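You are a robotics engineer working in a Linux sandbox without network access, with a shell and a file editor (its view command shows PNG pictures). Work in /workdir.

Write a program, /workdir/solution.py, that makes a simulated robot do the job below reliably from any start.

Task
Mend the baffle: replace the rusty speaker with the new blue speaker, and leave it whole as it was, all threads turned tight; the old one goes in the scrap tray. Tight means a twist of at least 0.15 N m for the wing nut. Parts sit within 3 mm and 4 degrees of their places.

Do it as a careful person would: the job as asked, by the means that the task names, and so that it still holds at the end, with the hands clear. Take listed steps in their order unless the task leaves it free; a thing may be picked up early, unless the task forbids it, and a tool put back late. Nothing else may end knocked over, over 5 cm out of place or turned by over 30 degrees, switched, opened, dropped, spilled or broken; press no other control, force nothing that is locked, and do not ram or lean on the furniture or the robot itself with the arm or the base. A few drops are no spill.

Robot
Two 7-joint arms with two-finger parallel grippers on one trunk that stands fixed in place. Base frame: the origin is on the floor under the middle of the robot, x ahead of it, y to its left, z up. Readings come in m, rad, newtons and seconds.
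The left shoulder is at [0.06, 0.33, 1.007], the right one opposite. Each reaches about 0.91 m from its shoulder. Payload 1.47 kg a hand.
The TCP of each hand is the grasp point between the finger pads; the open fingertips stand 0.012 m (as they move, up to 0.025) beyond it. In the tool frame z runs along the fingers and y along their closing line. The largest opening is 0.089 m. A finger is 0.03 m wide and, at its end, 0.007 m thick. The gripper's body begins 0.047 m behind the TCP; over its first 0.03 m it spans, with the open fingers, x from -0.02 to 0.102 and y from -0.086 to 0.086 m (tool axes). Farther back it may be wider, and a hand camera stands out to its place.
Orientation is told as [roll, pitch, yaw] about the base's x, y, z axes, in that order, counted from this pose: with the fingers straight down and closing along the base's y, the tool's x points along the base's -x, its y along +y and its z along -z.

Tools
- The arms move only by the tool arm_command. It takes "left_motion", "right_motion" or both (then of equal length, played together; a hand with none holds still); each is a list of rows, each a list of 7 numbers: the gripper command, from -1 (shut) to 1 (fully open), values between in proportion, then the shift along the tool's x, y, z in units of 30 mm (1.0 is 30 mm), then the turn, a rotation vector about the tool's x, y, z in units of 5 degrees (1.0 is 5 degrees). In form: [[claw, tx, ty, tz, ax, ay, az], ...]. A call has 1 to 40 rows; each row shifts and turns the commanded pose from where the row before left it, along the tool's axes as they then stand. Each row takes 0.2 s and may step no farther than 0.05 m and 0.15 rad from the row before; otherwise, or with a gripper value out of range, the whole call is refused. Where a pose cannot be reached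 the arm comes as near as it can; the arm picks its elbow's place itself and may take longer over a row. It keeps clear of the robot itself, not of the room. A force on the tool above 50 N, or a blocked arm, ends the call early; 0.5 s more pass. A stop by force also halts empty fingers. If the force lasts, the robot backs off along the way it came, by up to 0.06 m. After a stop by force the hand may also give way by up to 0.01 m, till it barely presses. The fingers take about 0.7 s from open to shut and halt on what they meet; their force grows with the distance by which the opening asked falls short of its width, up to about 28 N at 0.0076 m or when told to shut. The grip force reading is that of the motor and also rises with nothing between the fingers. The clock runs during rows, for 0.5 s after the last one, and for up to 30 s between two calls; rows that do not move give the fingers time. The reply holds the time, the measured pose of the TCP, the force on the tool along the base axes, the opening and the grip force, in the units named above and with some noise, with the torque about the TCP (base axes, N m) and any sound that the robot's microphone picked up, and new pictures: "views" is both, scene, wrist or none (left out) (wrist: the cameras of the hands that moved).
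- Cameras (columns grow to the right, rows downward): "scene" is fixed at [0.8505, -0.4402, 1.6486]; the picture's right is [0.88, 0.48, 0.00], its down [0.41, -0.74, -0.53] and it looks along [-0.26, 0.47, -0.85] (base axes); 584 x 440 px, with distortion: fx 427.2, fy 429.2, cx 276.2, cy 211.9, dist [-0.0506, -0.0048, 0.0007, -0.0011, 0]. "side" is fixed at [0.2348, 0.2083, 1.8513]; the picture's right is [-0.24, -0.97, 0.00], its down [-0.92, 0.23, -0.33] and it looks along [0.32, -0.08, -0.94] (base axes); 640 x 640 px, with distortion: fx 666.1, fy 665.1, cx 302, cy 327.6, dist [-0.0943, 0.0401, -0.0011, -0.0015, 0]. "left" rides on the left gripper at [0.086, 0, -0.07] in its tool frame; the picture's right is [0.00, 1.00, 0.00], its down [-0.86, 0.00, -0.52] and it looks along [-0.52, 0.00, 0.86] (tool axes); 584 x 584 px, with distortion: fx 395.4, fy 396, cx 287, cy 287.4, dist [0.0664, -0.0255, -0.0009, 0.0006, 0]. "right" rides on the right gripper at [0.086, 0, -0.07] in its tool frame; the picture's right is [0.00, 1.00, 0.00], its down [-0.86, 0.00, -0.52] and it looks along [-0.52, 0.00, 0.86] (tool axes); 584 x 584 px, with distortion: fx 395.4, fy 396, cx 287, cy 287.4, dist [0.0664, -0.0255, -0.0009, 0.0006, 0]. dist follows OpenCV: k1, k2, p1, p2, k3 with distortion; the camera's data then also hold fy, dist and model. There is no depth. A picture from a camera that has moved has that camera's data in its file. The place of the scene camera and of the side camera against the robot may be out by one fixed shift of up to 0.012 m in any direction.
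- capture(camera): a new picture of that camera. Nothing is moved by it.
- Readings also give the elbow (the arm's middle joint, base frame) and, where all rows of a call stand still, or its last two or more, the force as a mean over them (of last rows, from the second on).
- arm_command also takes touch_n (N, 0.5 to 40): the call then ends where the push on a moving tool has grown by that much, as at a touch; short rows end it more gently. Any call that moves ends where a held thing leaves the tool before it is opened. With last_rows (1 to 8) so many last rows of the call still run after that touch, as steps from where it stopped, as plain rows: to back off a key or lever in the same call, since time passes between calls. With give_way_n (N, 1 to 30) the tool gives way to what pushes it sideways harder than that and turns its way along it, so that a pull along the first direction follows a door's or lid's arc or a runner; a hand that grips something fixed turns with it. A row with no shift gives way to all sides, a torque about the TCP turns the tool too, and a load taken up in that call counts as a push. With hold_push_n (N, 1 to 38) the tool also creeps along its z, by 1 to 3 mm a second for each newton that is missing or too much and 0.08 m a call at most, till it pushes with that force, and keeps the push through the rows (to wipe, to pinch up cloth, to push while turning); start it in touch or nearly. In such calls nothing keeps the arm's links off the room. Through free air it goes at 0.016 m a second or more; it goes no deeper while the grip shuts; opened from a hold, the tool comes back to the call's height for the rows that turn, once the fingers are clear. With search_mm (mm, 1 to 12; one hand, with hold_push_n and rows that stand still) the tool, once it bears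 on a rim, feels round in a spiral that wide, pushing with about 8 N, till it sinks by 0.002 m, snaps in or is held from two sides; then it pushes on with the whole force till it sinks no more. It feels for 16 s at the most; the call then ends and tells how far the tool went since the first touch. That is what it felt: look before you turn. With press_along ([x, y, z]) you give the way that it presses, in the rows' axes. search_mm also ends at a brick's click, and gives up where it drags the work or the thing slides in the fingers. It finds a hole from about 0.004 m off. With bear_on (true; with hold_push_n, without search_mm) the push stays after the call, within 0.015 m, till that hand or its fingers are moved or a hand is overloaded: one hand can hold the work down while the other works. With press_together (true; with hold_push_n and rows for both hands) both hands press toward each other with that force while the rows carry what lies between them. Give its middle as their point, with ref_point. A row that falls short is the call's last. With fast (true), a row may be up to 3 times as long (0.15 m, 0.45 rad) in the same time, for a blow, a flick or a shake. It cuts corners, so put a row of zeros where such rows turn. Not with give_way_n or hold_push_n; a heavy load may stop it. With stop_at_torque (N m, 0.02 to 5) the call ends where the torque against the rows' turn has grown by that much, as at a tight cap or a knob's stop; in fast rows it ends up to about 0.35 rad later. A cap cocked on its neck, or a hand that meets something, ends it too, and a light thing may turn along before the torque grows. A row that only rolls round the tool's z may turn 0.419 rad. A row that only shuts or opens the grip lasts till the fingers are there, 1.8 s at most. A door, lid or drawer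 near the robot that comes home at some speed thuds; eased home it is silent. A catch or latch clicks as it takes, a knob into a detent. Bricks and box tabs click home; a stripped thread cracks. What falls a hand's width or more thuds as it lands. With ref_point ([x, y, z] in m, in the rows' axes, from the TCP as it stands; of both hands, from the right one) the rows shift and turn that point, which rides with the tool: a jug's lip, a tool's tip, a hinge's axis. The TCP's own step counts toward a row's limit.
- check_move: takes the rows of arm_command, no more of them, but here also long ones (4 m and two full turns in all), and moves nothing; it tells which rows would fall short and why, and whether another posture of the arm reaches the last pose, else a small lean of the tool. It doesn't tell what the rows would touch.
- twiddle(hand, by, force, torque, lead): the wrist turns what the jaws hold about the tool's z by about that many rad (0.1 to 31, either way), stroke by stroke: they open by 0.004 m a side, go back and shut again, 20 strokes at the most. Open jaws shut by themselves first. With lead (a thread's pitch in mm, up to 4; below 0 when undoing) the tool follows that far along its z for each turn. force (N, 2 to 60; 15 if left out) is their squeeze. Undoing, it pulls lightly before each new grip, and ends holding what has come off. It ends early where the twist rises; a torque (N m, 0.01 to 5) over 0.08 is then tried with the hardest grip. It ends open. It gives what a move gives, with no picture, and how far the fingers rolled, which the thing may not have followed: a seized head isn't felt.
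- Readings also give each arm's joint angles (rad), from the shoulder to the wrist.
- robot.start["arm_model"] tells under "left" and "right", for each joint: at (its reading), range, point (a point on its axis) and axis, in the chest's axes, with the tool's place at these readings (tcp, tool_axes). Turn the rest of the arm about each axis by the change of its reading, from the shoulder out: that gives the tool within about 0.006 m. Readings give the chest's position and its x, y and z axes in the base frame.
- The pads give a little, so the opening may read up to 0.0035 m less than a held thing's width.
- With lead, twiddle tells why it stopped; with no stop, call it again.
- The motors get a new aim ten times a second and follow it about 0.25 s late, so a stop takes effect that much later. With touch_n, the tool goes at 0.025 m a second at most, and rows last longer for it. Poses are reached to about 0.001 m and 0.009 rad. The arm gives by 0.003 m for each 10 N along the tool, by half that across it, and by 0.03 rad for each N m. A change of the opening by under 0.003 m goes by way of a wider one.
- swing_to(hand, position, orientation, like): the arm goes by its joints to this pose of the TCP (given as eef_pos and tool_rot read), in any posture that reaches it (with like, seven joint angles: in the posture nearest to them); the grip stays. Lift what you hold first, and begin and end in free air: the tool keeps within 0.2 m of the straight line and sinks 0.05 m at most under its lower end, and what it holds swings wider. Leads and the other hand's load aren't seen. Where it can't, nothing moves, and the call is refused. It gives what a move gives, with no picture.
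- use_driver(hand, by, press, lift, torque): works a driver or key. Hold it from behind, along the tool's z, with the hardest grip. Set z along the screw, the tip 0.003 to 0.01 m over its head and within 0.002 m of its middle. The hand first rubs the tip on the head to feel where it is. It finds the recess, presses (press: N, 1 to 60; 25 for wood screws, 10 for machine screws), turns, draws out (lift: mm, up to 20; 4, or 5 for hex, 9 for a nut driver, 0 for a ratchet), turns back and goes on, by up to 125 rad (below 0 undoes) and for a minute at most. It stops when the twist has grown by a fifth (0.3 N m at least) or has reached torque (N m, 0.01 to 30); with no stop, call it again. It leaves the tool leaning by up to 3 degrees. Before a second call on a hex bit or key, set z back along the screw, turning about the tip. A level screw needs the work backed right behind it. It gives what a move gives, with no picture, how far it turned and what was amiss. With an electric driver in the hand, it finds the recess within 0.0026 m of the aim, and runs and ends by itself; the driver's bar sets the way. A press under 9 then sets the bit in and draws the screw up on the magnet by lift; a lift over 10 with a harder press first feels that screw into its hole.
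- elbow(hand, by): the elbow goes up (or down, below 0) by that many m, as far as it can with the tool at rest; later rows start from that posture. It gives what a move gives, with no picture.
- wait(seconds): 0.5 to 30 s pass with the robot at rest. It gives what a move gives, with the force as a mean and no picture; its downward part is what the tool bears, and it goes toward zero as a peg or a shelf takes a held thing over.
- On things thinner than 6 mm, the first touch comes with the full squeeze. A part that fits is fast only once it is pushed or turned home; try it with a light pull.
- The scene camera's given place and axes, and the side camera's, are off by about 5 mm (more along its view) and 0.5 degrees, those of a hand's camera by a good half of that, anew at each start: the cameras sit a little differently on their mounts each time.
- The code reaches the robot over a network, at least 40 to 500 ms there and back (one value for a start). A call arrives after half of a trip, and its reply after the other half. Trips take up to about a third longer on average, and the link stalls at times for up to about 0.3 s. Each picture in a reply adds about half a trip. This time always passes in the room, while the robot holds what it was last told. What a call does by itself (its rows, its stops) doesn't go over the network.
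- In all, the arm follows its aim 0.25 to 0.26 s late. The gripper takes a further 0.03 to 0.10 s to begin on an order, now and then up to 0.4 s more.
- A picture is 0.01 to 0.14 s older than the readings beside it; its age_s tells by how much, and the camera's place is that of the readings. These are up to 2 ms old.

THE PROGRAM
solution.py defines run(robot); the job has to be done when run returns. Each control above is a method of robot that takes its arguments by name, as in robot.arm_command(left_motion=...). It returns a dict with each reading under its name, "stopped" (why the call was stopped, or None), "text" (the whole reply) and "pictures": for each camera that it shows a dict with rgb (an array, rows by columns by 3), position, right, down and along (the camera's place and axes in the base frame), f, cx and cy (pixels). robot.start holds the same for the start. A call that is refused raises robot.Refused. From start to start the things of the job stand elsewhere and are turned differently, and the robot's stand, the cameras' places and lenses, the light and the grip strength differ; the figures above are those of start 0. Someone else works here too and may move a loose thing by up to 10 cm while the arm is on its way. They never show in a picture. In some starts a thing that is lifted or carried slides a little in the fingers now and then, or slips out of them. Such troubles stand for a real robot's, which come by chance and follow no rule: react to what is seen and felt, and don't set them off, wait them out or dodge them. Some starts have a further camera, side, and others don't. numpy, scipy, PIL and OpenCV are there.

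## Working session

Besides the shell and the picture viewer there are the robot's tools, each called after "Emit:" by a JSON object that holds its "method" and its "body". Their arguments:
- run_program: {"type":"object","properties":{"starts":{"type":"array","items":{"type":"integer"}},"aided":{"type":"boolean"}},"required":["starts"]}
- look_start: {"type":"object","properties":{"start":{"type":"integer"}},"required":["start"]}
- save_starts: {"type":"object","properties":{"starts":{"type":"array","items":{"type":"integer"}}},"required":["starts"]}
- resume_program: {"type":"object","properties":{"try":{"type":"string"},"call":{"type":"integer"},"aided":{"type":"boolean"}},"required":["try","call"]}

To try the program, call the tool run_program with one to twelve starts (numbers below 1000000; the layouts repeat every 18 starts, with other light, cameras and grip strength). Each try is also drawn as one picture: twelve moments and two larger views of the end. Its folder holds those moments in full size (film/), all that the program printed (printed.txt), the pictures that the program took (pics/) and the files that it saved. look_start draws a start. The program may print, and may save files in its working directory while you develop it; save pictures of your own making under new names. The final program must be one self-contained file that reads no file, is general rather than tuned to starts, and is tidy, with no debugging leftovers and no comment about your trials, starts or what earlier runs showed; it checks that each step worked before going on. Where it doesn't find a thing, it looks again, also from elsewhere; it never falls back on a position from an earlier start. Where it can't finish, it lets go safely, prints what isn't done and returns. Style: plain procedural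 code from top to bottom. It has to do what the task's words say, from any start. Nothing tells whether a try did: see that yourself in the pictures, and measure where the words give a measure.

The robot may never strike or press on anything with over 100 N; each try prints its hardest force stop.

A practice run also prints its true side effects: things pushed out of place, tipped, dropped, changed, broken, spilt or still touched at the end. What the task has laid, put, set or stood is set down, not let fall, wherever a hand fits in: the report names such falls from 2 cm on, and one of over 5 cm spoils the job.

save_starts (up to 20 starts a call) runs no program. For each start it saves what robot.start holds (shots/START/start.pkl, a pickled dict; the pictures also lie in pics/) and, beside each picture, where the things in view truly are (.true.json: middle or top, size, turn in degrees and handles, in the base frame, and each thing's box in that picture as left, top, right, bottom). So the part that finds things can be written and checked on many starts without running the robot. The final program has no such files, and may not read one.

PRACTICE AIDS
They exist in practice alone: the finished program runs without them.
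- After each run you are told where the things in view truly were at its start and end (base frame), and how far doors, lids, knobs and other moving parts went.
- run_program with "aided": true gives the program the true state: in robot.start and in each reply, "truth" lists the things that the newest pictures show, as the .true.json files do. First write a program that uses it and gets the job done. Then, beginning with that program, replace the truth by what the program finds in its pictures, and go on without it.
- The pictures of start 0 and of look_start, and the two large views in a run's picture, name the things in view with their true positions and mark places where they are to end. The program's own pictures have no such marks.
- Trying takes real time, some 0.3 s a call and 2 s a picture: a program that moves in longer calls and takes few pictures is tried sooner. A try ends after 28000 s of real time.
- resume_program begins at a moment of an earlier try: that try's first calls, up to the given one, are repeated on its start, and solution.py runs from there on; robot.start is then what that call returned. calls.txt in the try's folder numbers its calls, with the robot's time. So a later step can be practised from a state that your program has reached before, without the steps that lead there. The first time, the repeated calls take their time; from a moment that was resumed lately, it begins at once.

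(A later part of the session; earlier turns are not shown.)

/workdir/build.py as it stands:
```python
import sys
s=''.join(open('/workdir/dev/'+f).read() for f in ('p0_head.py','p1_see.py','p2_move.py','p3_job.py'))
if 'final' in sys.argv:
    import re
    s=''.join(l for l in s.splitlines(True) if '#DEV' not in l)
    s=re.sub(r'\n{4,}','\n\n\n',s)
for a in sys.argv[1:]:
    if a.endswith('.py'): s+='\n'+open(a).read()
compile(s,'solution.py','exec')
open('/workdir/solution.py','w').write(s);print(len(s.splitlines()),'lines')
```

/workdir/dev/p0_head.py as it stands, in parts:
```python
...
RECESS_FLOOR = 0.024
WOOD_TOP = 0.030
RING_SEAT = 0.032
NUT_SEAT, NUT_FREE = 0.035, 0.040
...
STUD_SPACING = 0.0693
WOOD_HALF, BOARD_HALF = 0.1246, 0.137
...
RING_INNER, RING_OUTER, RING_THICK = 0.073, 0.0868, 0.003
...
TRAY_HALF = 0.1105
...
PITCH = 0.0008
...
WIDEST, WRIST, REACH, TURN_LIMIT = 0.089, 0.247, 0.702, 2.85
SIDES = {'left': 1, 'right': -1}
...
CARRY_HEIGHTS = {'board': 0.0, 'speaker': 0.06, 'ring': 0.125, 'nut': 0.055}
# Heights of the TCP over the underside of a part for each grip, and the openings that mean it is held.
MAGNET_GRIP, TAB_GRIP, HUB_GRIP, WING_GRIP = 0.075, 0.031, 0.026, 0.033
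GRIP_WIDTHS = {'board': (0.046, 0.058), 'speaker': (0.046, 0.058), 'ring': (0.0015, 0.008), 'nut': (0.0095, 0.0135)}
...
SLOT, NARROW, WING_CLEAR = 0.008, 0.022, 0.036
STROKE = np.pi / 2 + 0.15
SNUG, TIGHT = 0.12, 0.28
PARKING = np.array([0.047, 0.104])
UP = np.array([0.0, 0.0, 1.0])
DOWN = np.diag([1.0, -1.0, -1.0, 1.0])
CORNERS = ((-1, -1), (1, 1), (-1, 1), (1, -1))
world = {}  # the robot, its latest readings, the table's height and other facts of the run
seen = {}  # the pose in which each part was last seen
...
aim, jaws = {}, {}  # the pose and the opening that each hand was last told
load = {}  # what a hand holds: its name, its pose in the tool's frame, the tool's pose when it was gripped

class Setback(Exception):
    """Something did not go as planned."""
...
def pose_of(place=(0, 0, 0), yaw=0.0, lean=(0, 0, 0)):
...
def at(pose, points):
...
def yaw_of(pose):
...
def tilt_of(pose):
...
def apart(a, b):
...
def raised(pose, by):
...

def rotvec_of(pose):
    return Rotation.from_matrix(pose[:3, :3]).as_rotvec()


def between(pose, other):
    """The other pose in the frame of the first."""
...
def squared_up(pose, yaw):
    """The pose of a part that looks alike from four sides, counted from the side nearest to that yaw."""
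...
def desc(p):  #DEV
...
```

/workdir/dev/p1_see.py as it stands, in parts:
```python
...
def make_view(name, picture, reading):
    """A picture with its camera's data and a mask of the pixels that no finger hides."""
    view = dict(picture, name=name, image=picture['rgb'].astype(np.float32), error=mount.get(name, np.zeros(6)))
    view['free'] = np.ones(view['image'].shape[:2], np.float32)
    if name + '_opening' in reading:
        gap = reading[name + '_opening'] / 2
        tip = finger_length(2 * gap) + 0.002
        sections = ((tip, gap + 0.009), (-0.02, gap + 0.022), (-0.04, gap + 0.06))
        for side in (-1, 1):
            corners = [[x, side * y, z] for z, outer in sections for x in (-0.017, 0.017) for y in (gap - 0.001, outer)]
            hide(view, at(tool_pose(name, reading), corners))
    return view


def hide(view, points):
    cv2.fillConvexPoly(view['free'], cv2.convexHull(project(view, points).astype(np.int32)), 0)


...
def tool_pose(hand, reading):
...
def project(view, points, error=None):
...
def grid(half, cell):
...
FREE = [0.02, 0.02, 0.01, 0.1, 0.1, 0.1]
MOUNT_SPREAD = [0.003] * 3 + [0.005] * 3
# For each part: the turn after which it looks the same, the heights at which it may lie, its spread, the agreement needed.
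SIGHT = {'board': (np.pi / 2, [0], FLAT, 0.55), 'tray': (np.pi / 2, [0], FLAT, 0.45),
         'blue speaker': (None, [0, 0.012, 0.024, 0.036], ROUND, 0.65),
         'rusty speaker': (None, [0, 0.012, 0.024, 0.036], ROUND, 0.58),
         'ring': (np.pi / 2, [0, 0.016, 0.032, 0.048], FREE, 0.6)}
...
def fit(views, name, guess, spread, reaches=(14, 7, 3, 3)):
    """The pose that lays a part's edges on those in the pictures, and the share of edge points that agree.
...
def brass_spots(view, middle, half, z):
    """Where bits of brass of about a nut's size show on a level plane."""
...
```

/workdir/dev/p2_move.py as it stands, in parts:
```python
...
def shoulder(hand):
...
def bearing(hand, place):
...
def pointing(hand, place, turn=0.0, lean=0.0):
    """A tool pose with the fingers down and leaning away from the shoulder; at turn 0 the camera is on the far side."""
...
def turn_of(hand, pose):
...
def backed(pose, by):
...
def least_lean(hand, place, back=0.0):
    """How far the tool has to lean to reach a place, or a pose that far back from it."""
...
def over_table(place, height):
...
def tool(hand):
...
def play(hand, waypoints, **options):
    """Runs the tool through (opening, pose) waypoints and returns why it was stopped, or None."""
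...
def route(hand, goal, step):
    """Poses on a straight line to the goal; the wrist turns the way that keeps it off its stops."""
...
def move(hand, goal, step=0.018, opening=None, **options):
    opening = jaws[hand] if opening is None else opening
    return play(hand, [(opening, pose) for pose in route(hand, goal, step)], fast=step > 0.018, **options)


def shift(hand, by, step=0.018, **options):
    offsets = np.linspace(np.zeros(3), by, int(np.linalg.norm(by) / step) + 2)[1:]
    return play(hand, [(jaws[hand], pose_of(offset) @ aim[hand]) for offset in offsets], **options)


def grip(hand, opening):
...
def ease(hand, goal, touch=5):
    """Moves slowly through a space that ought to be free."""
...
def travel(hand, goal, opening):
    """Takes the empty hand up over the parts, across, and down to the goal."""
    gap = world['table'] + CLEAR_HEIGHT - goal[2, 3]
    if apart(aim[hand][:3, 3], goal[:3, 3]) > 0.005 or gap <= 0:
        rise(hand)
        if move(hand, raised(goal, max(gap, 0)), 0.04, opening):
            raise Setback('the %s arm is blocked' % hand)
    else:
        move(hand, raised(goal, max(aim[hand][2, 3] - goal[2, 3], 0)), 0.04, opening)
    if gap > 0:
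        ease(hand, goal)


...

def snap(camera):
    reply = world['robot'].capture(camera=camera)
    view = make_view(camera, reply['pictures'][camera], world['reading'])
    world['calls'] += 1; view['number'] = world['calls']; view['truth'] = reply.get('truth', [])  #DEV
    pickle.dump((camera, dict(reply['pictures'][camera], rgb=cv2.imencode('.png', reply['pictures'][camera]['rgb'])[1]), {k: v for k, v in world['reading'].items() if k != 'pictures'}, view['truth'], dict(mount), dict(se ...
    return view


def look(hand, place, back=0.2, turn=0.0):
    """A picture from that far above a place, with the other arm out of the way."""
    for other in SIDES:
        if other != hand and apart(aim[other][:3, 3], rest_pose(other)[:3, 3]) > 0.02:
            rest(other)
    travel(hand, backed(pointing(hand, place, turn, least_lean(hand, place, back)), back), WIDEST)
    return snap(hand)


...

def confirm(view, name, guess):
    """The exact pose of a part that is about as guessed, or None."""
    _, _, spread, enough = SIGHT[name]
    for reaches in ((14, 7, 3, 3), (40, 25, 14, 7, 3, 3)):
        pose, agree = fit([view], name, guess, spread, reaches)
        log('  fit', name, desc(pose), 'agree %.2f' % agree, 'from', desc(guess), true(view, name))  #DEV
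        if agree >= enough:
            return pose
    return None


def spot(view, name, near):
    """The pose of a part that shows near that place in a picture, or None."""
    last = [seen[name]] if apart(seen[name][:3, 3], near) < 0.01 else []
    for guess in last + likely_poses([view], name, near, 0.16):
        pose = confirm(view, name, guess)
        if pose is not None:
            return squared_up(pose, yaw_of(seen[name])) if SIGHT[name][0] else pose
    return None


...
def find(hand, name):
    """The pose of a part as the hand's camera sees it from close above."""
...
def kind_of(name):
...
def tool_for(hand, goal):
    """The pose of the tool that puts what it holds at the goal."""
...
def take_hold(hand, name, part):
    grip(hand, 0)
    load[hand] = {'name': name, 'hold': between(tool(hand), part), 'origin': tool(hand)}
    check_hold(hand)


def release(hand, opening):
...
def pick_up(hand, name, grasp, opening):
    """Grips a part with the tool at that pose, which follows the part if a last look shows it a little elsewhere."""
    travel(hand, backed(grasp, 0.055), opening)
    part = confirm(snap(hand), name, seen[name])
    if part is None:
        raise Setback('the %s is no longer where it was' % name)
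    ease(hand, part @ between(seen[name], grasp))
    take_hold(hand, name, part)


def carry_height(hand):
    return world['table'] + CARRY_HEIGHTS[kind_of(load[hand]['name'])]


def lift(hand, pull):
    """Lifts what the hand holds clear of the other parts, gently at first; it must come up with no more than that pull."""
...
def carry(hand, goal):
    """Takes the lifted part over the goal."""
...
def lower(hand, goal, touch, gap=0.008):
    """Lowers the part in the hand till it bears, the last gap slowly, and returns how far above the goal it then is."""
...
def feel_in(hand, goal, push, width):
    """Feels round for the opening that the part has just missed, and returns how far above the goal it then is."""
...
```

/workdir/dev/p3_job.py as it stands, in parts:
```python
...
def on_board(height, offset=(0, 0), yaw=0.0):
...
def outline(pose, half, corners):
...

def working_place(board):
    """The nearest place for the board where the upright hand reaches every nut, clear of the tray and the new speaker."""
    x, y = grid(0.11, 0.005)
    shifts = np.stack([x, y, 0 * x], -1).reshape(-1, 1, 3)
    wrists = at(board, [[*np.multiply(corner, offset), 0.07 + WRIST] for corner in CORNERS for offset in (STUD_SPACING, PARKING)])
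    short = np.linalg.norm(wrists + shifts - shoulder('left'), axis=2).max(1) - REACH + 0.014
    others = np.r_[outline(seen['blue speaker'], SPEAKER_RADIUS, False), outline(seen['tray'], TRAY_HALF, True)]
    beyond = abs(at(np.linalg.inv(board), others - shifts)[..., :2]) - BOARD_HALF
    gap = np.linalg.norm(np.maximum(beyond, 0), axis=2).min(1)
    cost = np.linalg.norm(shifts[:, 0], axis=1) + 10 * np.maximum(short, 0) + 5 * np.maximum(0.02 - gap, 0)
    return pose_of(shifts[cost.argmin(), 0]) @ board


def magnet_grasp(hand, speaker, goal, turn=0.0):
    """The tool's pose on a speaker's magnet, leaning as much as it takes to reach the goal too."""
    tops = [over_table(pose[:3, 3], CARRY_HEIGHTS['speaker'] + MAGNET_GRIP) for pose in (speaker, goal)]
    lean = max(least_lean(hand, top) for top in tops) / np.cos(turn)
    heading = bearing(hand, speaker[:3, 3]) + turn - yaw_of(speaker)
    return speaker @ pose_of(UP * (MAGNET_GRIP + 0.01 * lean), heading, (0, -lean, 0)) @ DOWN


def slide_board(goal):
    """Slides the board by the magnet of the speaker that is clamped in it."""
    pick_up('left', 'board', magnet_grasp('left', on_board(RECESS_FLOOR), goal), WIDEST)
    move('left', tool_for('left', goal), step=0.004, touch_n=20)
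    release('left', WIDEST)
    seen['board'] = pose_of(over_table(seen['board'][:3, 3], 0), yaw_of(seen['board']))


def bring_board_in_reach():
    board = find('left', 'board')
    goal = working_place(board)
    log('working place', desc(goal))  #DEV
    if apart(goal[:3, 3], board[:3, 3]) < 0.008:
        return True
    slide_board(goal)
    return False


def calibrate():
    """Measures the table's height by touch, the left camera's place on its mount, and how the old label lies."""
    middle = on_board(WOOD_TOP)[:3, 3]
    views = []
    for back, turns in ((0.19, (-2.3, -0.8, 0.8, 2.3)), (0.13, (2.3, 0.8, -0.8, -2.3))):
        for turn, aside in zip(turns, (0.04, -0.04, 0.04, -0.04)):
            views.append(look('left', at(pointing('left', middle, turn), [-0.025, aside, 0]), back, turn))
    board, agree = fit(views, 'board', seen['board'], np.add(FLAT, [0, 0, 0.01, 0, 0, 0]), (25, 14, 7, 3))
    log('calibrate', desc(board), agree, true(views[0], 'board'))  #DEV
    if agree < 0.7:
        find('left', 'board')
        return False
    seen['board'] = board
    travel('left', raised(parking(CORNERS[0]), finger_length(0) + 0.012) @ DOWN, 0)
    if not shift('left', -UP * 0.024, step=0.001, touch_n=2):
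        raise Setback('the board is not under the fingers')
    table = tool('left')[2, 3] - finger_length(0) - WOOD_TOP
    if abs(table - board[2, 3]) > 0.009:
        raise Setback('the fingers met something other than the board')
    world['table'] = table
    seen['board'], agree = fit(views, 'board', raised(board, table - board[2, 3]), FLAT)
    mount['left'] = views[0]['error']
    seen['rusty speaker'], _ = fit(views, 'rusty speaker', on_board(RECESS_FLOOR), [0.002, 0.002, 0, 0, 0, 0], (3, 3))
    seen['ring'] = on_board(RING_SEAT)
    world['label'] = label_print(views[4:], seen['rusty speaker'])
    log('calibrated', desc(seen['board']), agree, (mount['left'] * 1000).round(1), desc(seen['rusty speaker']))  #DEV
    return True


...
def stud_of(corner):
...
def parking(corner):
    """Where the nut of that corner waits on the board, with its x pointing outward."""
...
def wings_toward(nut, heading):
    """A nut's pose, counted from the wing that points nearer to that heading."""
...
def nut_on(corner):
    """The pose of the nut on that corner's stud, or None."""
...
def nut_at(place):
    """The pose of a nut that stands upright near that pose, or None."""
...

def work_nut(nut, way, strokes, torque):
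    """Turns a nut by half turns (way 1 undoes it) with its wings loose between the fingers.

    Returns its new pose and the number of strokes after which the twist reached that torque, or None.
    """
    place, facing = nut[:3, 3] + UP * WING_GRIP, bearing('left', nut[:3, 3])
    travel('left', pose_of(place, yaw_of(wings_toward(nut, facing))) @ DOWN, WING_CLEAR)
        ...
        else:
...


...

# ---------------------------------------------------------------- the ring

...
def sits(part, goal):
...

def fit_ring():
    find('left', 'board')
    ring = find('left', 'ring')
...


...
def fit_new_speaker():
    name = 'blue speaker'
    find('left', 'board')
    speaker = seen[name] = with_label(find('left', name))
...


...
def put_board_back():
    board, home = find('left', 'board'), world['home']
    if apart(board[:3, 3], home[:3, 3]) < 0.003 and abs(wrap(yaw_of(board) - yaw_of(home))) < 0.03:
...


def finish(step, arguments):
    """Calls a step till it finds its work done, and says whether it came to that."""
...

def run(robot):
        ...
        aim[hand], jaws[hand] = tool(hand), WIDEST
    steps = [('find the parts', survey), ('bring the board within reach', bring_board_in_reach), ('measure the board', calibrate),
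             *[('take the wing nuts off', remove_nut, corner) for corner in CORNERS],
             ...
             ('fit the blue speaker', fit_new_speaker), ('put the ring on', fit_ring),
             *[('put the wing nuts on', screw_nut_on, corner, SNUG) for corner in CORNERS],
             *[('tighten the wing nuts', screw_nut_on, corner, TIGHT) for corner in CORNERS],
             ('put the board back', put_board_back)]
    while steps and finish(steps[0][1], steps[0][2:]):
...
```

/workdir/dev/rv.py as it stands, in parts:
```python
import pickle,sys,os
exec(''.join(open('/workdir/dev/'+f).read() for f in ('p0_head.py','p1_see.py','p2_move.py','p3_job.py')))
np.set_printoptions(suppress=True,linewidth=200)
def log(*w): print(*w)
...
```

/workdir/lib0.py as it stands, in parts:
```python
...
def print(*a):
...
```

```bash
cd /workdir; awk '$2=="." && $3>=376 && $3<=430' runs/009_start0/log.txt | cut -c1-260
```

```text
  764     . 376 l 12 (553.1 105.9 828.6 y-102.9 t0.2) miss [ 2.3  0.1 -1.4] F [-0.1, -0.4, -0.4] T [-0.01, 0.0, -0.01] op 35.8 gf 0 j7 -1.23
  766     . 378 l 1 (553.9 106.3 828.6 y-102.9 t0.2) miss [ 1.7 -0.3 -0.9] F [-0.1, 0.8, 0.2] T [0.03, 0.0, 0.03] op 35.8 gf 0 j7 -1.23
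  767     . 379 l 5 (552.5 107.3 805.7 y-102.6 t0.2) miss [0.3 0.7 0.7] F [0.4, -0.3, 0.0] T [0.02, 0.01, 0.01] op 35.8 gf 0 j7 -1.22
  768     . 380 l 1 (552.0 107.4 806.2 y-102.6 t0.2) miss [-0.3  0.5  1. ] F [-0.5, 1.3, -0.3] T [0.0, 0.01, -0.01] op 21.6 gf 0 j7 -1.22
  770     . 381 l 5 (552.4 106.2 795.5 y-102.6 t0.2) miss [ 0.2 -0.4 -0.5] F [0.6, -0.5, -0.3] T [-0.02, 0.02, 0.01] op 21.6 gf 0 j7 -1.21
  771     . 382 l 1 (552.4 106.1 795.5 y-102.6 t0.2) miss [ 0.1 -0.4 -0.3] F [-0.3, -0.1, 0.1] T [0.03, 0.03, 0.02] op 11.6 gf 28 j7 -1.21
  774     . 383 l 13 (551.9 105.0 820.3 y-102.6 t0.2) miss [-0.4 -1.4 -0.4] F [0.2, 0.2, 0.0] T [-0.02, 0.01, -0.02] op 11.6 gf 28 j7 -1.22
  775     . 384 l 3 (535.3 144.1 821.0 y-102.6 t0.2) miss [-1.6 -0.   0.5] F [-0.6, 0.0, -0.5] T [0.02, -0.02, -0.04] op 11.6 gf 28 j7 -1.29
  776     . 385 l 2 (535.9 143.9 815.2 y-102.6 t0.2) miss [-1.  -0.2 -1.3] F [1.0, 0.4, -0.3] T [0.03, 0.01, -0.02] op 11.6 gf 28 j7 -1.29
  778     . 386 l 15 (537.6 144.2 812.8 y-102.6 t0.1) miss [ 1.1  0.1 13.8] F [0.6, 0.5, 0.1] T [-0.01, 0.0, 0.01] op 11.6 gf 28 j7 -1.29 stopped in row 5 (left hand): the force on the tool changed by as much as was asked; the commanded pose now li
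  781     . 387 l 3 (537.7 144.6 805.0 y-102.6 t0.3) miss [ 0.1  0.4 -7.8] F [1.6, 0.6, 0.0] T [0.02, 0.0, 0.01] op 11.6 gf 28 j7 -1.28 the left tool went since the first touch: [-0.0006, 0.0005, -0.0077] stopped in row 3 (left hand): it sank and bears again, 
  782     . 388 l 1 (537.7 144.5 805.0 y-102.6 t0.3) miss [ 0.  -0.1  0. ] F [-0.4, -0.3, 0.1] T [0.02, 0.01, -0.01] op 36.2 gf 0 j7 -1.28
  783     . 389 l 5 (537.0 144.6 830.7 y-21.1 t0.2) miss [ 0.  -0.   0.7] F [0.6, 0.8, 0.3] T [-0.01, 0.0, -0.02] op 36.2 gf 0 j7 0.05
  784     . 390 l 1 (536.7 144.7 830.5 y-21.4 t0.2) miss [-0.3  0.1  0.5] F [0.3, 0.0, 0.3] T [0.02, 0.03, 0.02] op 36.2 gf 0 j7 0.04
  786     . 392 l 5 (537.3 145.3 830.2 y-105.5 t0.1) miss [0.3 0.7 0. ] F [0.3, 0.0, -0.1] T [0.0, 0.02, -0.04] op 36.2 gf 0 j7 -1.36
  788     . 393 l 4 (536.3 145.3 811.5 y-105.3 t0.2) miss [-0.7  0.7 -1.5] F [0.2, -0.7, -0.8] T [0.02, 0.0, 0.01] op 36.2 gf 0 j7 -1.34
  789     . 394 l 1 (536.5 145.6 811.8 y-105.2 t0.2) miss [-0.2  0.7 -0.7] F [-0.4, -0.3, 0.3] T [-0.01, 0.0, 0.02] op 8.6 gf 0 j7 -1.34
  790     . 395 l 1 (536.6 144.4 813.1 y-119.9 t0.0) miss [-0.4 -0.2  0.5] F [0.7, -1.9, -1.1] T [-0.02, -0.07, 0.0] op 4.8 gf 3 j7 -1.57
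  793     . 396 l 12 (537.5 144.6 812.2 y77.5 t0.2) miss [ 0.5 -0.  -0.4] F [1.0, 0.9, -0.5] T [-0.02, 0.0, 0.01] op 7.4 gf 0 j7 1.67
  796     . 397 l 9 (538.0 143.6 812.5 y-119.9 t0.3) miss [ 1.  -1.   0.3] F [-0.4, 0.3, 0.0] T [0.03, 0.03, 0.02] op 8.0 gf 1 j7 -1.56
  799     . 398 l 12 (536.3 143.8 813.5 y77.2 t0.2) miss [-0.7 -0.8  1.3] F [0.5, -0.7, 0.0] T [0.0, -0.02, 0.0] op 8.0 gf 0 j7 1.67
  802     . 399 l 9 (536.4 143.5 812.5 y-119.8 t0.3) miss [-0.6 -1.1  0.7] F [1.7, -1.4, 1.3] T [-0.03, -0.04, 0.02] op 8.0 gf 1 j7 -1.56
  805     . 400 l 12 (536.2 143.5 811.6 y77.2 t0.3) miss [-0.8 -1.1 -0.2] F [-0.1, -0.7, 0.2] T [-0.02, 0.01, 0.0] op 8.5 gf 0 j7 1.66
  807     . 401 l 9 (536.6 143.7 813.0 y-119.7 t0.3) miss [-0.4 -0.9  1.6] F [0.7, -1.6, 1.1] T [-0.03, -0.03, 0.03] op 8.5 gf 0 j7 -1.55
  811     . 402 l 12 (536.2 144.0 811.3 y77.7 t0.2) miss [-0.8 -0.6 -0.1] F [0.5, 0.8, -0.2] T [-0.04, 0.0, -0.02] op 7.2 gf 0 j7 1.67
  813     . 403 l 9 (537.1 144.5 811.0 y-119.8 t0.1) miss [ 0.1 -0.1 -0. ] F [0.1, 0.4, 0.7] T [0.02, -0.01, 0.01] op 8.1 gf 1 j7 -1.55
  817     . 404 l 12 (537.1 144.2 811.3 y77.3 t0.2) miss [ 0.1 -0.4  0.3] F [0.7, -1.0, 0.3] T [-0.02, -0.03, 0.0] op 7.5 gf 0 j7 1.67
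  819     . 405 l 9 (536.9 144.2 811.1 y-119.9 t0.0) miss [-0.1 -0.4  0.5] F [1.1, -2.0, 0.6] T [-0.04, -0.02, -0.01] op 8.1 gf 1 j7 -1.56
  823     . 406 l 12 (535.8 145.0 810.2 y77.7 t0.0) miss [-1.2  0.4 -0.4] F [0.5, -0.5, -0.5] T [0.02, -0.03, 0.01] op 8.1 gf 0 j7 1.68
  825     . 407 l 9 (536.9 143.6 810.5 y-119.8 t0.3) miss [-0.1 -1.   0.3] F [-1.6, 0.2, -0.3] T [-0.01, 0.05, 0.01] op 8.1 gf 1 j7 -1.57
  829     . 408 l 12 (537.1 144.7 810.8 y77.3 t0.1) miss [0.1 0.1 0.6] F [0.6, -0.6, 0.3] T [-0.01, 0.0, -0.01] op 8.6 gf 0 j7 1.66
  831     . 409 l 9 (536.6 144.2 809.0 y-120.2 t0.3) miss [-0.4 -0.4 -0.8] F [0.8, 0.7, 0.0] T [0.03, 0.0, 0.0] op 8.0 gf 0 j7 -1.57
  835     . 410 l 12 (536.5 144.4 809.9 y77.5 t0.0) miss [-0.5 -0.2  0.1] F [-0.7, -0.4, 0.0] T [-0.01, 0.01, 0.0] op 8.0 gf 0 j7 1.67
  838     . 411 l 9 (536.7 144.2 810.2 y-120.2 t0.4) miss [-0.3 -0.4  0.8] F [0.8, 0.6, 0.6] T [0.01, -0.05, 0.03] op 8.0 gf 0 j7 -1.56
  842     . 412 l 12 (537.9 145.1 809.6 y77.5 t0.2) miss [0.9 0.5 0.2] F [-0.9, 0.4, -0.2] T [-0.01, -0.01, 0.01] op 8.4 gf 0 j7 1.66
  844     . 413 l 9 (537.1 144.4 808.5 y-120.1 t0.4) miss [ 0.1 -0.2 -0.5] F [0.6, -1.6, 1.5] T [-0.01, 0.0, 0.04] op 8.7 gf 1 j7 -1.57
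  848     . 414 l 12 (537.0 144.1 808.4 y77.4 t0.2) miss [ 0.  -0.5 -0.6] F [0.6, -1.2, -1.2] T [0.0, -0.03, 0.01] op 7.8 gf 0 j7 1.67
  850     . 415 l 9 (536.9 143.9 808.7 y-120.1 t0.2) miss [-0.1 -0.7  0.1] F [0.4, -2.2, 0.1] T [-0.19, 0.03, 0.01] op 7.8 gf 0 j7 -1.56
  854     . 416 l 12 (537.1 143.6 808.7 y77.7 t0.1) miss [ 0.1 -1.   0.1] F [-0.2, 0.6, -0.9] T [-0.01, -0.05, 0.03] op 7.2 gf 0 j7 1.67
  856     . 417 l 9 (536.6 143.6 809.2 y-119.7 t0.2) miss [-0.4 -1.   1. ] F [-0.5, 0.5, 0.4] T [-0.03, 0.03, 0.0] op 7.5 gf 1 j7 -1.56
  860     . 418 l 12 (537.4 144.1 809.1 y77.3 t0.1) miss [ 0.4 -0.5  0.9] F [0.2, 0.0, 0.3] T [0.01, 0.02, -0.01] op 7.2 gf 0 j7 1.66
  863     . 419 l 9 (536.3 143.5 808.5 y-119.9 t0.1) miss [-0.7 -1.1  0.5] F [1.7, -0.6, 0.6] T [-0.02, -0.02, 0.0] op 8.0 gf 0 j7 -1.56
  866     . 420 l 12 (536.6 144.1 806.8 y77.4 t0.4) miss [-0.4 -0.5 -1.2] F [0.0, -0.1, 0.4] T [0.01, -0.01, -0.02] op 7.5 gf 0 j7 1.67
  869     . 421 l 9 (537.1 144.3 807.3 y-119.7 t0.1) miss [ 0.1 -0.3 -0.7] F [1.7, -1.0, -1.0] T [0.0, -0.03, 0.04] op 7.7 gf 1 j7 -1.55
  872     . 422 l 12 (536.2 144.9 807.5 y77.3 t0.2) miss [-0.8  0.3 -0.5] F [0.3, -0.4, 0.1] T [0.0, -0.02, 0.02] op 7.2 gf 0 j7 1.66
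  875     . 423 l 9 (537.0 144.3 807.0 y-119.7 t0.0) miss [ 0.  -0.3 -1. ] F [1.7, 0.1, -0.5] T [-0.04, 0.0, 0.02] op 8.1 gf 2 j7 -1.55
  878     . 424 l 12 (537.1 145.4 806.7 y77.6 t0.3) miss [ 0.1  0.8 -1.3] F [0.8, 0.1, 0.8] T [0.0, 0.02, -0.03] op 7.6 gf 0 j7 1.66
  880     . 425 l 9 (536.3 144.5 807.6 y-7.6 t0.2) miss [-0.7 -0.1 -0.4] F [-0.2, 0.7, -0.5] T [0.01, -0.04, -0.02] op 7.6 gf 0 j7 0.28 stopped in row 5 (left hand): the torque grew by the amount asked; the commanded pose is now the measured one
  881     . 426 l 1 (536.3 144.5 807.7 y-7.7 t0.2) miss [ 0.  -0.   0.1] F [-0.2, 1.2, -0.4] T [0.02, 0.02, -0.01] op 35.6 gf 0 j7 0.28
  882     . 427 l 1 (539.4 145.4 829.9 y-21.1 t0.2) miss [ 2.4  0.8 -0.1] F [1.0, -0.3, 0.0] T [0.03, -0.05, 0.0] op 35.6 gf 0 j7 0.04
  883     . 428 l 1 (538.4 144.0 830.4 y-21.0 t0.2) miss [ 1.4 -0.6  0.4] F [-0.5, 0.9, 0.3] T [0.0, 0.01, 0.01] op 35.6 gf 0 j7 0.04
  885     . 430 l 4 (538.2 144.2 883.8 y-21.0 t0.1) miss [ 0.7 -0.2 -1.2] F [0.9, 0.6, 0.1] T [0.01, 0.02, -0.01] op 35.6 gf 0 j7 0.03
```

```bash
cd /workdir; for s in 1 3 10; do echo == $s; grep -n "strokes\|nut gap\|ring gap\|speaker gap\|SETBACK" runs/009_start$s/log.txt | cut -c1-150 | head -20; done; python - <<'E'
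import json
print(json.dumps(json.load(open('/workdir/start0/pics/000_left.json')))[:600])
E
ls shots | head -3; ls shots/0 shots/0/pics 2>/dev/null
```

```text
== 1
243:  616 SETBACK the wing nut is stuck
287:  707 SETBACK something is in the way of the left hand
367:  858   speaker gap -0.2
401:  922   ring gap 0.3 (0.2 0.4 0.2 y-0.9 t0.6)
428:  968   nut gap -0.5
468: 1082   strokes 16
493: 1140   nut gap 6.0
494: 1140 SETBACK a wing nut does not go on its stud
520: 1193   nut gap 5.7
521: 1193 SETBACK a wing nut does not go on its stud
547: 1244   nut gap 5.8
548: 1244 SETBACK a wing nut does not go on its stud
574: 1299   nut gap 5.7
575: 1299 SETBACK a wing nut does not go on its stud
601: 1355   nut gap 5.6
602: 1355 SETBACK a wing nut does not go on its stud
628: 1409   nut gap 5.5
629: 1409 SETBACK a wing nut does not go on its stud
655: 1464   nut gap 6.0
656: 1464 SETBACK a wing nut does not go on its stud
== 3
88:  189 SETBACK the wing nut is stuck
355:  733   speaker gap 0.2
389:  781   ring gap -1.0 (0.9 0.0 -0.2 y0.2 t1.2)
417:  826   nut gap -0.8
457:  932   strokes 16
482:  982   nut gap 4.3
483:  982 SETBACK a wing nut does not go on its stud
509: 1038   nut gap 3.3
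510: 1038 SETBACK a wing nut does not go on its stud
536: 1087   nut gap 6.5
537: 1087 SETBACK a wing nut does not go on its stud
563: 1136   nut gap 5.4
564: 1136 SETBACK a wing nut does not go on its stud
590: 1187   nut gap 6.1
591: 1187 SETBACK a wing nut does not go on its stud
617: 1234   nut gap 5.8
618: 1234 SETBACK a wing nut does not go on its stud
644: 1281   nut gap 5.9
645: 1281 SETBACK a wing nut does not go on its stud
== 10
304:  612 SETBACK the blue speaker is no longer where it was
331:  643   speaker gap 0.4
364:  683   ring gap 1.2 (0.6 0.2 -0.2 y0.3 t1.5)
391:  717   nut gap -0.3
431:  816   strokes 16
456:  860   nut gap 3.4
457:  860 SETBACK a wing nut does not go on its stud
483:  903   nut gap 3.5
484:  903 SETBACK a wing nut does not go on its stud
510:  948   nut gap 4.8
511:  948 SETBACK a wing nut does not go on its stud
537:  990   nut gap 5.5
538:  990 SETBACK a wing nut does not go on its stud
564: 1041   nut gap 3.1
565: 1041 SETBACK a wing nut does not go on its stud
591: 1086   nut gap 4.9
592: 1086 SETBACK a wing nut does not go on its stud
618: 1128   nut gap 4.9
619: 1128 SETBACK a wing nut does not go on its stud
{"position": [0.3597, 0.318, 1.115], "right": [-0.0009, 1.0, 0.0004], "down": [0.8558, 0.0006, 0.5172], "along": [0.5172, 0.0007, -0.8558], "f": 395.4, "cx": 287.0, "cy": 287.4, "fy": 396.0, "dist": [0.0664, -0.0255, -0.0009, 0.0006, 0], "model": "radial", "age_s": 0.102}
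0
1
10
shots/0:
pics
start.pkl

shots/0/pics:
000_left.json
000_left.png
000_left.true.json
000_right.json
000_right.png
000_right.true.json
000_scene.json
000_scene.png
000_scene.true.json
000_side.json
000_side.png
000_side.true.json
```

```bash
cd /workdir/dev; python rv.py 009_start0 366 368 273 391 377 429
```

```text
(no output)
```

View /tmp/m.png

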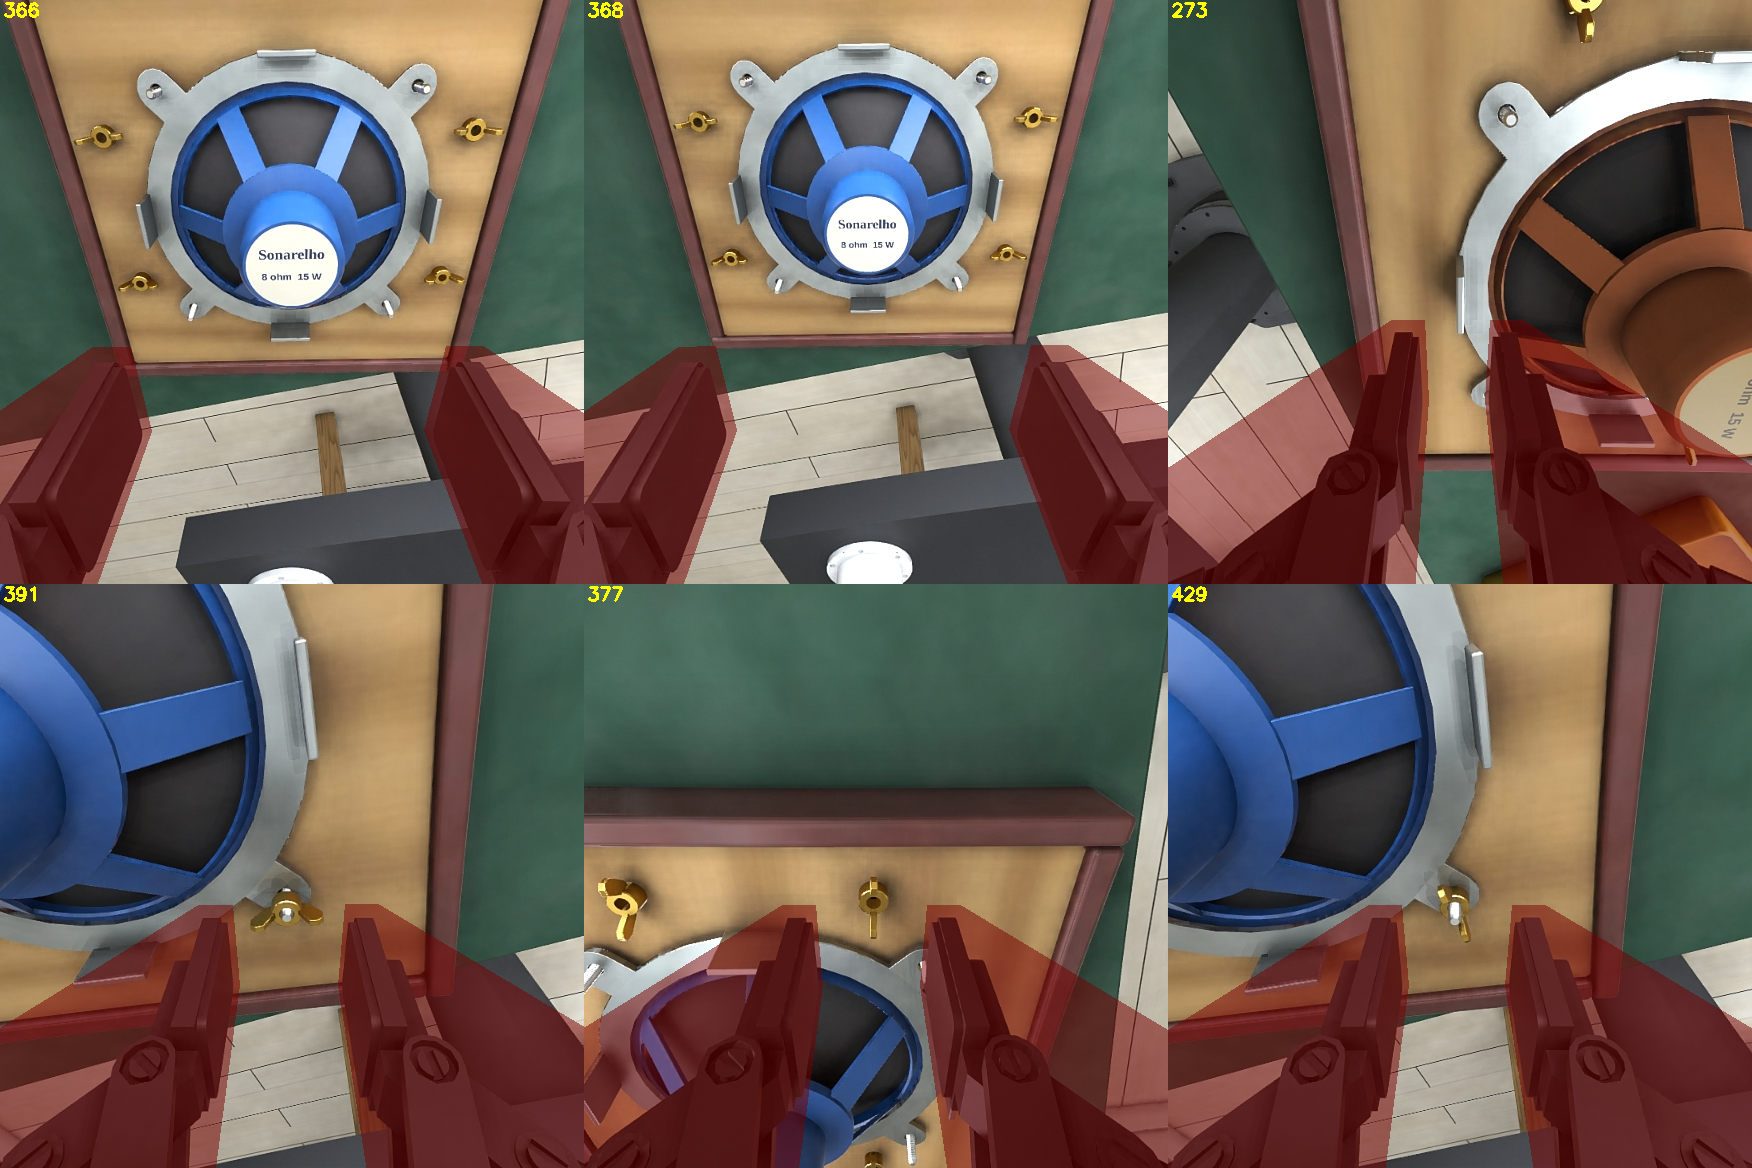

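```bash
cd /workdir/dev; cp -r /workdir/dev /workdir/dev_009; python - <<'E'
import re
def sub(f,a,b,n=1):
    s=open(f).read()
    assert s.count(a)>=1,(f,a)
    assert n==0 or s.count(a)==n,(f,a,s.count(a))
    open(f,'w').write(s.replace(a,b))
# ---- head
sub('p0_head.py',"MAGNET_GRIP, TAB_GRIP, HUB_GRIP, WING_GRIP = 0.075, 0.031, 0.026, 0.033","MAGNET_GRIP, TAB_GRIP, HUB_GRIP, WING_GRIP = 0.075, 0.032, 0.026, 0.033")
sub('p0_head.py',"SNUG, TIGHT = 0.12, 0.28","SNUG, TIGHT, PROOF = 0.1, 0.28, 0.22")
sub('p0_head.py',"\n\n\n\ndef rotvec_of","\n\n\ndef rotvec_of")
sub('p0_head.py',"load = {}  # what a hand holds: its name, its pose in the tool's frame, the tool's pose when it was gripped",
 "load = {}  # what a hand holds: its name, its pose in the tool's frame, where the tool gripped it, how high it is carried")
# ---- see
sub('p1_see.py',"""        sections = ((tip, gap + 0.009), (-0.02, gap + 0.022), (-0.04, gap + 0.06))
        for side in (-1, 1):
            corners = [[x, side * y, z] for z, outer in sections for x in (-0.017, 0.017) for y in (gap - 0.001, outer)]
            hide(view, at(tool_pose(name, reading), corners))
    return view


def hide(view, points):
    cv2.fillConvexPoly(view['free'], cv2.convexHull(project(view, points).astype(np.int32)), 0)
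""","""        sections = ((tip, gap + 0.009), (-0.02, gap + 0.024), (-0.04, gap + 0.06))
        for side in (-1, 1):
            for piece in (sections[:2], sections[1:]):
                corners = [[x, side * y, z] for z, outer in piece for x in (-0.017, 0.017) for y in (gap - 0.001, outer)]
                pixels = project(view, at(tool_pose(name, reading), corners))
                cv2.fillConvexPoly(view['free'], cv2.convexHull(pixels.astype(np.int32)), 0)
    return view
""")
sub('p1_see.py',"MOUNT_SPREAD = ","IN_PLANE = np.array([1, 1, 0, 0, 0, 1])\nMOUNT_SPREAD = ")
# ---- move
sub('p2_move.py',"""    opening = jaws[hand] if opening is None else opening
    return play(hand, [(opening, pose) for pose in route(hand, goal, step)], fast=step > 0.018, **options)
""","""    opening = jaws[hand] if opening is None else opening
    return play(hand, [(opening, pose) for pose in route(hand, goal, step) + [goal]], fast=step > 0.018, **options)
""")
sub('p2_move.py',"for offset in offsets], **options)","for offset in [*offsets, by]], **options)")
sub('p2_move.py',"""    if gap > 0:
        ease(hand, goal)
""","""    if aim[hand][2, 3] > goal[2, 3] + 0.003:
        ease(hand, goal)
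""")
sub('p2_move.py',"""def snap(camera):
    reply =""","""def snap(camera):
    if camera in SIDES:
        world['reading'] = world['robot'].wait(seconds=0.5)
        world['calls'] += 1  #DEV
    reply =""")
sub('p2_move.py',"""    travel(hand, backed(pointing(hand, place, turn, least_lean(hand, place, back)), back), WIDEST)
""","""    place = at(pointing(hand, place, turn), [0.03, 0, 0])
    travel(hand, backed(pointing(hand, place, turn, least_lean(hand, place, back)), back), WIDEST)
""")
sub('p2_move.py',"""def confirm(view, name, guess):
    \"\"\"The exact pose of a part that is about as guessed, or None.\"\"\"
    _, _, spread, enough = SIGHT[name]
    for reaches in ((14, 7, 3, 3), (40, 25, 14, 7, 3, 3)):
        pose, agree = fit([view], name, guess, spread, reaches)
""","""def confirm(view, name, guess, ways=1):
    \"\"\"The exact pose of a part that is about as guessed, or None.\"\"\"
    _, _, spread, enough = SIGHT[name]
    for reaches in ((14, 7, 3, 3), (40, 25, 14, 7, 3, 3)):
        pose, agree = fit([view], name, guess, np.multiply(spread, ways), reaches)
""")
sub('p2_move.py',"""def spot(view, name, near):""","""def laid_flat(view, name, pose):
    \"\"\"A part that is level and at one of its usual heights is measured again at just that height.\"\"\"
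    _, levels, spread, _ = SIGHT[name]
    for level in levels:
        if abs(pose[2, 3] - world['table'] - level) < 0.002 and tilt_of(pose) < 0.02:
            return fit([view], name, pose_of(over_table(pose[:3, 3], level), yaw_of(pose)), spread * IN_PLANE, (5, 3))[0]
    return pose


def spot(view, name, near):""")
sub('p2_move.py',"""            return squared_up(pose, yaw_of(seen[name])) if""","""            pose = laid_flat(view, name, pose)
            return squared_up(pose, yaw_of(seen[name])) if""")
sub('p2_move.py',"part = confirm(snap(hand), name, seen[name])","part = confirm(snap(hand), name, seen[name], IN_PLANE)")
sub('p2_move.py',"""    load[hand] = {'name': name, 'hold': between(tool(hand), part), 'origin': tool(hand)}
""","""    load[hand] = {'name': name, 'hold': between(tool(hand), part), 'origin': tool(hand),
                  'height': world['table'] + CARRY_HEIGHTS[kind_of(name)]}
""")
sub('p2_move.py',"""def carry_height(hand):
    return world['table'] + CARRY_HEIGHTS[kind_of(load[hand]['name'])]


""","")
sub('p2_move.py',"carry_height(hand)","load[hand]['height']",0)
# ---- job
sub('p3_job.py',"[-0.025, aside, 0]","[-0.03, aside, 0]")
E
python - <<'E'
s=open('/workdir/dev/p3_job.py').read()
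def between_marks(a,b,new):
    global s
    i=s.index(a); j=s.index(b,i)
    s=s[:i]+new+s[j:]
between_marks("def working_place(board):","def magnet_grasp",'''def working_place(board):
    """The nearest place for the board where the upright hand reaches every nut, clear of the other things."""
    x, y = grid(0.11, 0.005)
    shifts = np.stack([x, y, 0 * x], -1).reshape(-1, 1, 3)
    wrists = at(board, [[*np.multiply(corner, offset), 0.07 + WRIST] for corner in CORNERS for offset in (STUD_SPACING, PARKING)])
    short = np.linalg.norm(wrists + shifts - shoulder('left'), axis=2).max(1) - REACH + 0.014
    loose = [name for name in ('blue speaker', 'ring') if name in seen and apart(seen[name][:3, 3], board[:3, 3]) > BOARD_HALF]
    others = np.concatenate([outline(seen['tray'], TRAY_HALF, True), *[outline(seen[name], RING_OUTER, False) for name in loose]])
    beyond = abs(at(np.linalg.inv(board), others - shifts)[..., :2]) - BOARD_HALF
    gap = np.linalg.norm(np.maximum(beyond, 0), axis=2).min(1)
    cost = np.linalg.norm(shifts[:, 0], axis=1) + 10 * np.maximum(short, 0) + 5 * np.maximum(0.016 - gap, 0)
    return pose_of(shifts[cost.argmin(), 0]) @ board


''')
between_marks("def slide_board(goal):","def calibrate",'''def slide_board(goal):
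    """Slides the board by the magnet of the speaker that sits in it."""
    pick_up('left', 'board', magnet_grasp('left', on_board(RECESS_FLOOR), goal), WIDEST)
    move('left', tool_for('left', goal), step=0.004, touch_n=20)
    release('left', WIDEST)
    seen['board'] = pose_of(over_table(seen['board'][:3, 3], 0), yaw_of(seen['board']))
    find('left', 'board')


def find_board():
    """Looks at the board; if someone else has moved it, the place where it belongs moves along."""
    before, board = seen['board'], find('left', 'board')
    if apart(before[:3, 3], board[:3, 3]) > 0.02:
        world['home'] = board @ between(before, world['home'])
    return board


def board_in_reach(slack=0.008):
    board = find_board()
    goal = working_place(board)
    log('working place', desc(goal))  #DEV
    if apart(goal[:3, 3], board[:3, 3]) < slack:
        return True
    slide_board(goal)
    return False


''')
between_marks("def work_nut(","# ---------------------------------------------------------------- the ring",'''def stray_spots(corner):
    """Where brass shows around a corner of the board, but for the studs and the other corners' parking places."""
    taken = [stud_of(other) for other in CORNERS] + [parking(other)[:3, 3] for other in CORNERS if other != corner]
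    for turn in (0, 2.1, -2.1):
        middle = at(pointing('left', parking(corner)[:3, 3], turn), [0.03, 0, 0])
        view = look('left', middle, 0.22, turn)
        for level in (WOOD_TOP, 0):
            for place in brass_spots(view, middle, 0.2, world['table'] + level + 0.007):
                offset = at(np.linalg.inv(seen['board']), place)[:2]
                if (max(abs(offset)) < BOARD_HALF) == (level > 0) and all(apart(place, other) > 0.012 for other in taken):
                    yield pose_of(over_table(place, level), yaw_of(seen['board']) + np.arctan2(offset[1], offset[0]))


def loose_nut(corner):
    """The pose of a corner's nut that is off its stud: at its parking place, or wherever it has got to."""
    nut, strays = nut_at(parking(corner)), stray_spots(corner)
    while nut is None:
        place = next(strays, None)
        if place is None:
            raise Setback('a wing nut is nowhere to be seen')
        nut = nut_at(place)
    return nut


def turns_between(nut, height):
    """How many half turns a nut on its thread is from that height."""
    return abs(nut[2, 3] - world['table'] - height) / (PITCH / 2)


def work_nut(nut, way, strokes, torque, step=0.052):
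    """Turns a nut by half turns (way 1 undoes it) with its wings loose between the fingers.

    Returns its new pose, and how far it had turned when the twist reached that torque, or None.
    """
    place, facing = nut[:3, 3] + UP * WING_GRIP, bearing('left', nut[:3, 3])
    travel('left', pose_of(place, yaw_of(wings_toward(nut, facing))) @ DOWN, WING_CLEAR)
    grip('left', SLOT)
    turned, stopped = 0.0, None
    for stroke in range(strokes):
        if stroke:
            back = route('left', pointing('left', place, -way * STROKE), 0.052)
            play('left', [(WING_CLEAR, pose) for pose in [aim['left'], *back, back[-1]]] + [(SLOT, back[-1])], fast=True)
        place[2] = world['table'] + WING_GRIP + np.clip(place[2] + way * PITCH / 2 - WING_GRIP - world['table'], NUT_SEAT, NUT_FREE)
        start = turn_of('left', aim['left'])
        for _ in range(3):
            stopped = move('left', pointing('left', place, way * STROKE), step, SLOT, stop_at_torque=torque)
            if stopped is None or 'torque' in stopped:
                break
        turned += max(abs(turn_of('left', tool('left')) - start) - 2 * STROKE + np.pi, 0)
        nut = pose_of(place - UP * WING_GRIP, yaw_of(tool('left') @ DOWN) - way * 0.2)
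        if stopped:
            break
    grip('left', WING_CLEAR)
    if stopped and 'torque' not in stopped:
        raise Setback('a wing nut cannot be turned')
    log('  turned %.2f' % turned, stopped)  #DEV
    return nut, turned if stopped else None


def bring_nut(nut, goal):
    """Grips a nut by its hub, with the camera over the wing that its x points to, and carries it over the goal."""
    grasp = raised(nut, HUB_GRIP) @ DOWN
    travel('left', raised(grasp, WING_GRIP - HUB_GRIP + 0.002), WING_CLEAR)
    grip('left', NARROW)
    move('left', grasp, step=0.002, touch_n=4)
    take_hold('left', 'wing nut', nut)
    load['left']['hold'][1, 3] = 0
    if apart(nut[:3, 3], goal[:3, 3]) > 0.055:
        load['left']['height'] = world['table'] + CARRY_HEIGHTS['ring']
    lift('left', 5)
    carry('left', goal)


def park_nut(nut, corner):
    bring_nut(nut, parking(corner))
    lower('left', parking(corner), 2)
    release('left', NARROW)


def remove_nut(corner):
    if not board_in_reach(0.02):
        return False
    nut = nut_on(corner)
    if nut is not None:
        nut, jammed = work_nut(nut, 1, min(round(turns_between(nut, NUT_FREE)) + 6, 15), 0.7)
        if jammed is not None:
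            raise Setback('a wing nut does not come loose')
        park_nut(wings_toward(pose_of(over_table(nut[:3, 3], NUT_FREE), yaw_of(nut)), yaw_of(parking(corner))), corner)
    nut = loose_nut(corner)
    if apart(nut[:3, 3], parking(corner)[:3, 3]) < 0.01:
        return True
    park_nut(nut, corner)
    return False


def put_nut_on(corner):
    nut = loose_nut(corner)
    if apart(nut[:3, 3], parking(corner)[:3, 3]) > 0.01:
        park_nut(nut, corner)
        nut = loose_nut(corner)
    goal = pose_of(over_table(stud_of(corner), NUT_FREE), yaw_of(nut))
    bring_nut(nut, goal)
    gap = lower('left', goal, 2.5, 0.011)
    if gap > 0.002:
        gap = feel_in('left', goal, 5, 3)
    log('  nut gap %.1f' % (gap * 1000))  #DEV
    if abs(gap) > 0.002:
        raise Setback('a wing nut does not go on its stud')
    release('left', WING_CLEAR)


def start_nut(corner):
    """Puts a nut on its stud and runs it down to just above the ring, which one nut alone would tip."""
    if not board_in_reach(0.02):
        return False
    nut = nut_on(corner)
    if nut is None:
        put_nut_on(corner)
        nut = nut_on(corner)
    if nut is None:
        return False
    work_nut(nut, -1, max(int(turns_between(nut, NUT_SEAT) - 1), 1), SNUG)
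    nut = nut_on(corner)
    return nut is not None and nut[2, 3] < world['table'] + NUT_FREE - 0.0015


def seat_nut(corner, torque, give):
    """Turns a nut till it resists with that torque; it is done if it turned no farther than the give."""
    find_board()
    nut = nut_on(corner)
    if nut is None:
        start_nut(corner)
        return False
    nut, turned = work_nut(nut, -1, 8, torque, 0.052 if torque == SNUG else 0.018)
    return turned is not None and turned < give


''')
s=s.replace("""def fit_ring():
    find('left', 'board')""","""def fit_ring():
    find_board()""")
s=s.replace("""    name = 'blue speaker'
    find('left', 'board')""","""    name = 'blue speaker'
    find_board()""")
s=s.replace("""        board = find('left', 'board')
        view = look(hand""","""        board = find_board()
        view = look(hand""")
s=s.replace("""    board, home = find('left', 'board'), world['home']""","""    board, home = find_board(), world['home']""")
s=s.replace("""def finish(step""","""def inspect():
    \"\"\"Checks that the ring and the new speaker have stayed in their places.\"\"\"
    find_board()
    ring, speaker = find('left', 'ring'), find('left', 'blue speaker')
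    log('inspect', desc(between(seen['board'], ring)), desc(between(seen['board'], speaker)))  #DEV
    return sits(ring, squared_up(on_board(RING_SEAT), yaw_of(ring))) and sits(speaker, on_board(RECESS_FLOOR))


def finish(step""")
s=s.replace("('bring the board within reach', bring_board_in_reach)","('bring the board within reach', board_in_reach)")
s=s.replace("""             *[('put the wing nuts on', screw_nut_on, corner, SNUG) for corner in CORNERS],
             *[('tighten the wing nuts', screw_nut_on, corner, TIGHT) for corner in CORNERS],
             ('put the board back', put_board_back)]""","""             *[('put the wing nuts on', start_nut, corner) for corner in CORNERS],
             *[('tighten the wing nuts', seat_nut, corner, torque, give)
               for torque, give in ((SNUG, np.inf), (TIGHT, np.inf), (PROOF, 0.4)) for corner in CORNERS],
             ('put the board back', put_board_back), ('see that all parts sit right', inspect)]""")
open('/workdir/dev/p3_job.py','w').write(s)
E
cd /workdir; python build.py; cd dev; python rv.py 009_start0 366 273 391 377 291 310
```

```text
1275 lines
```

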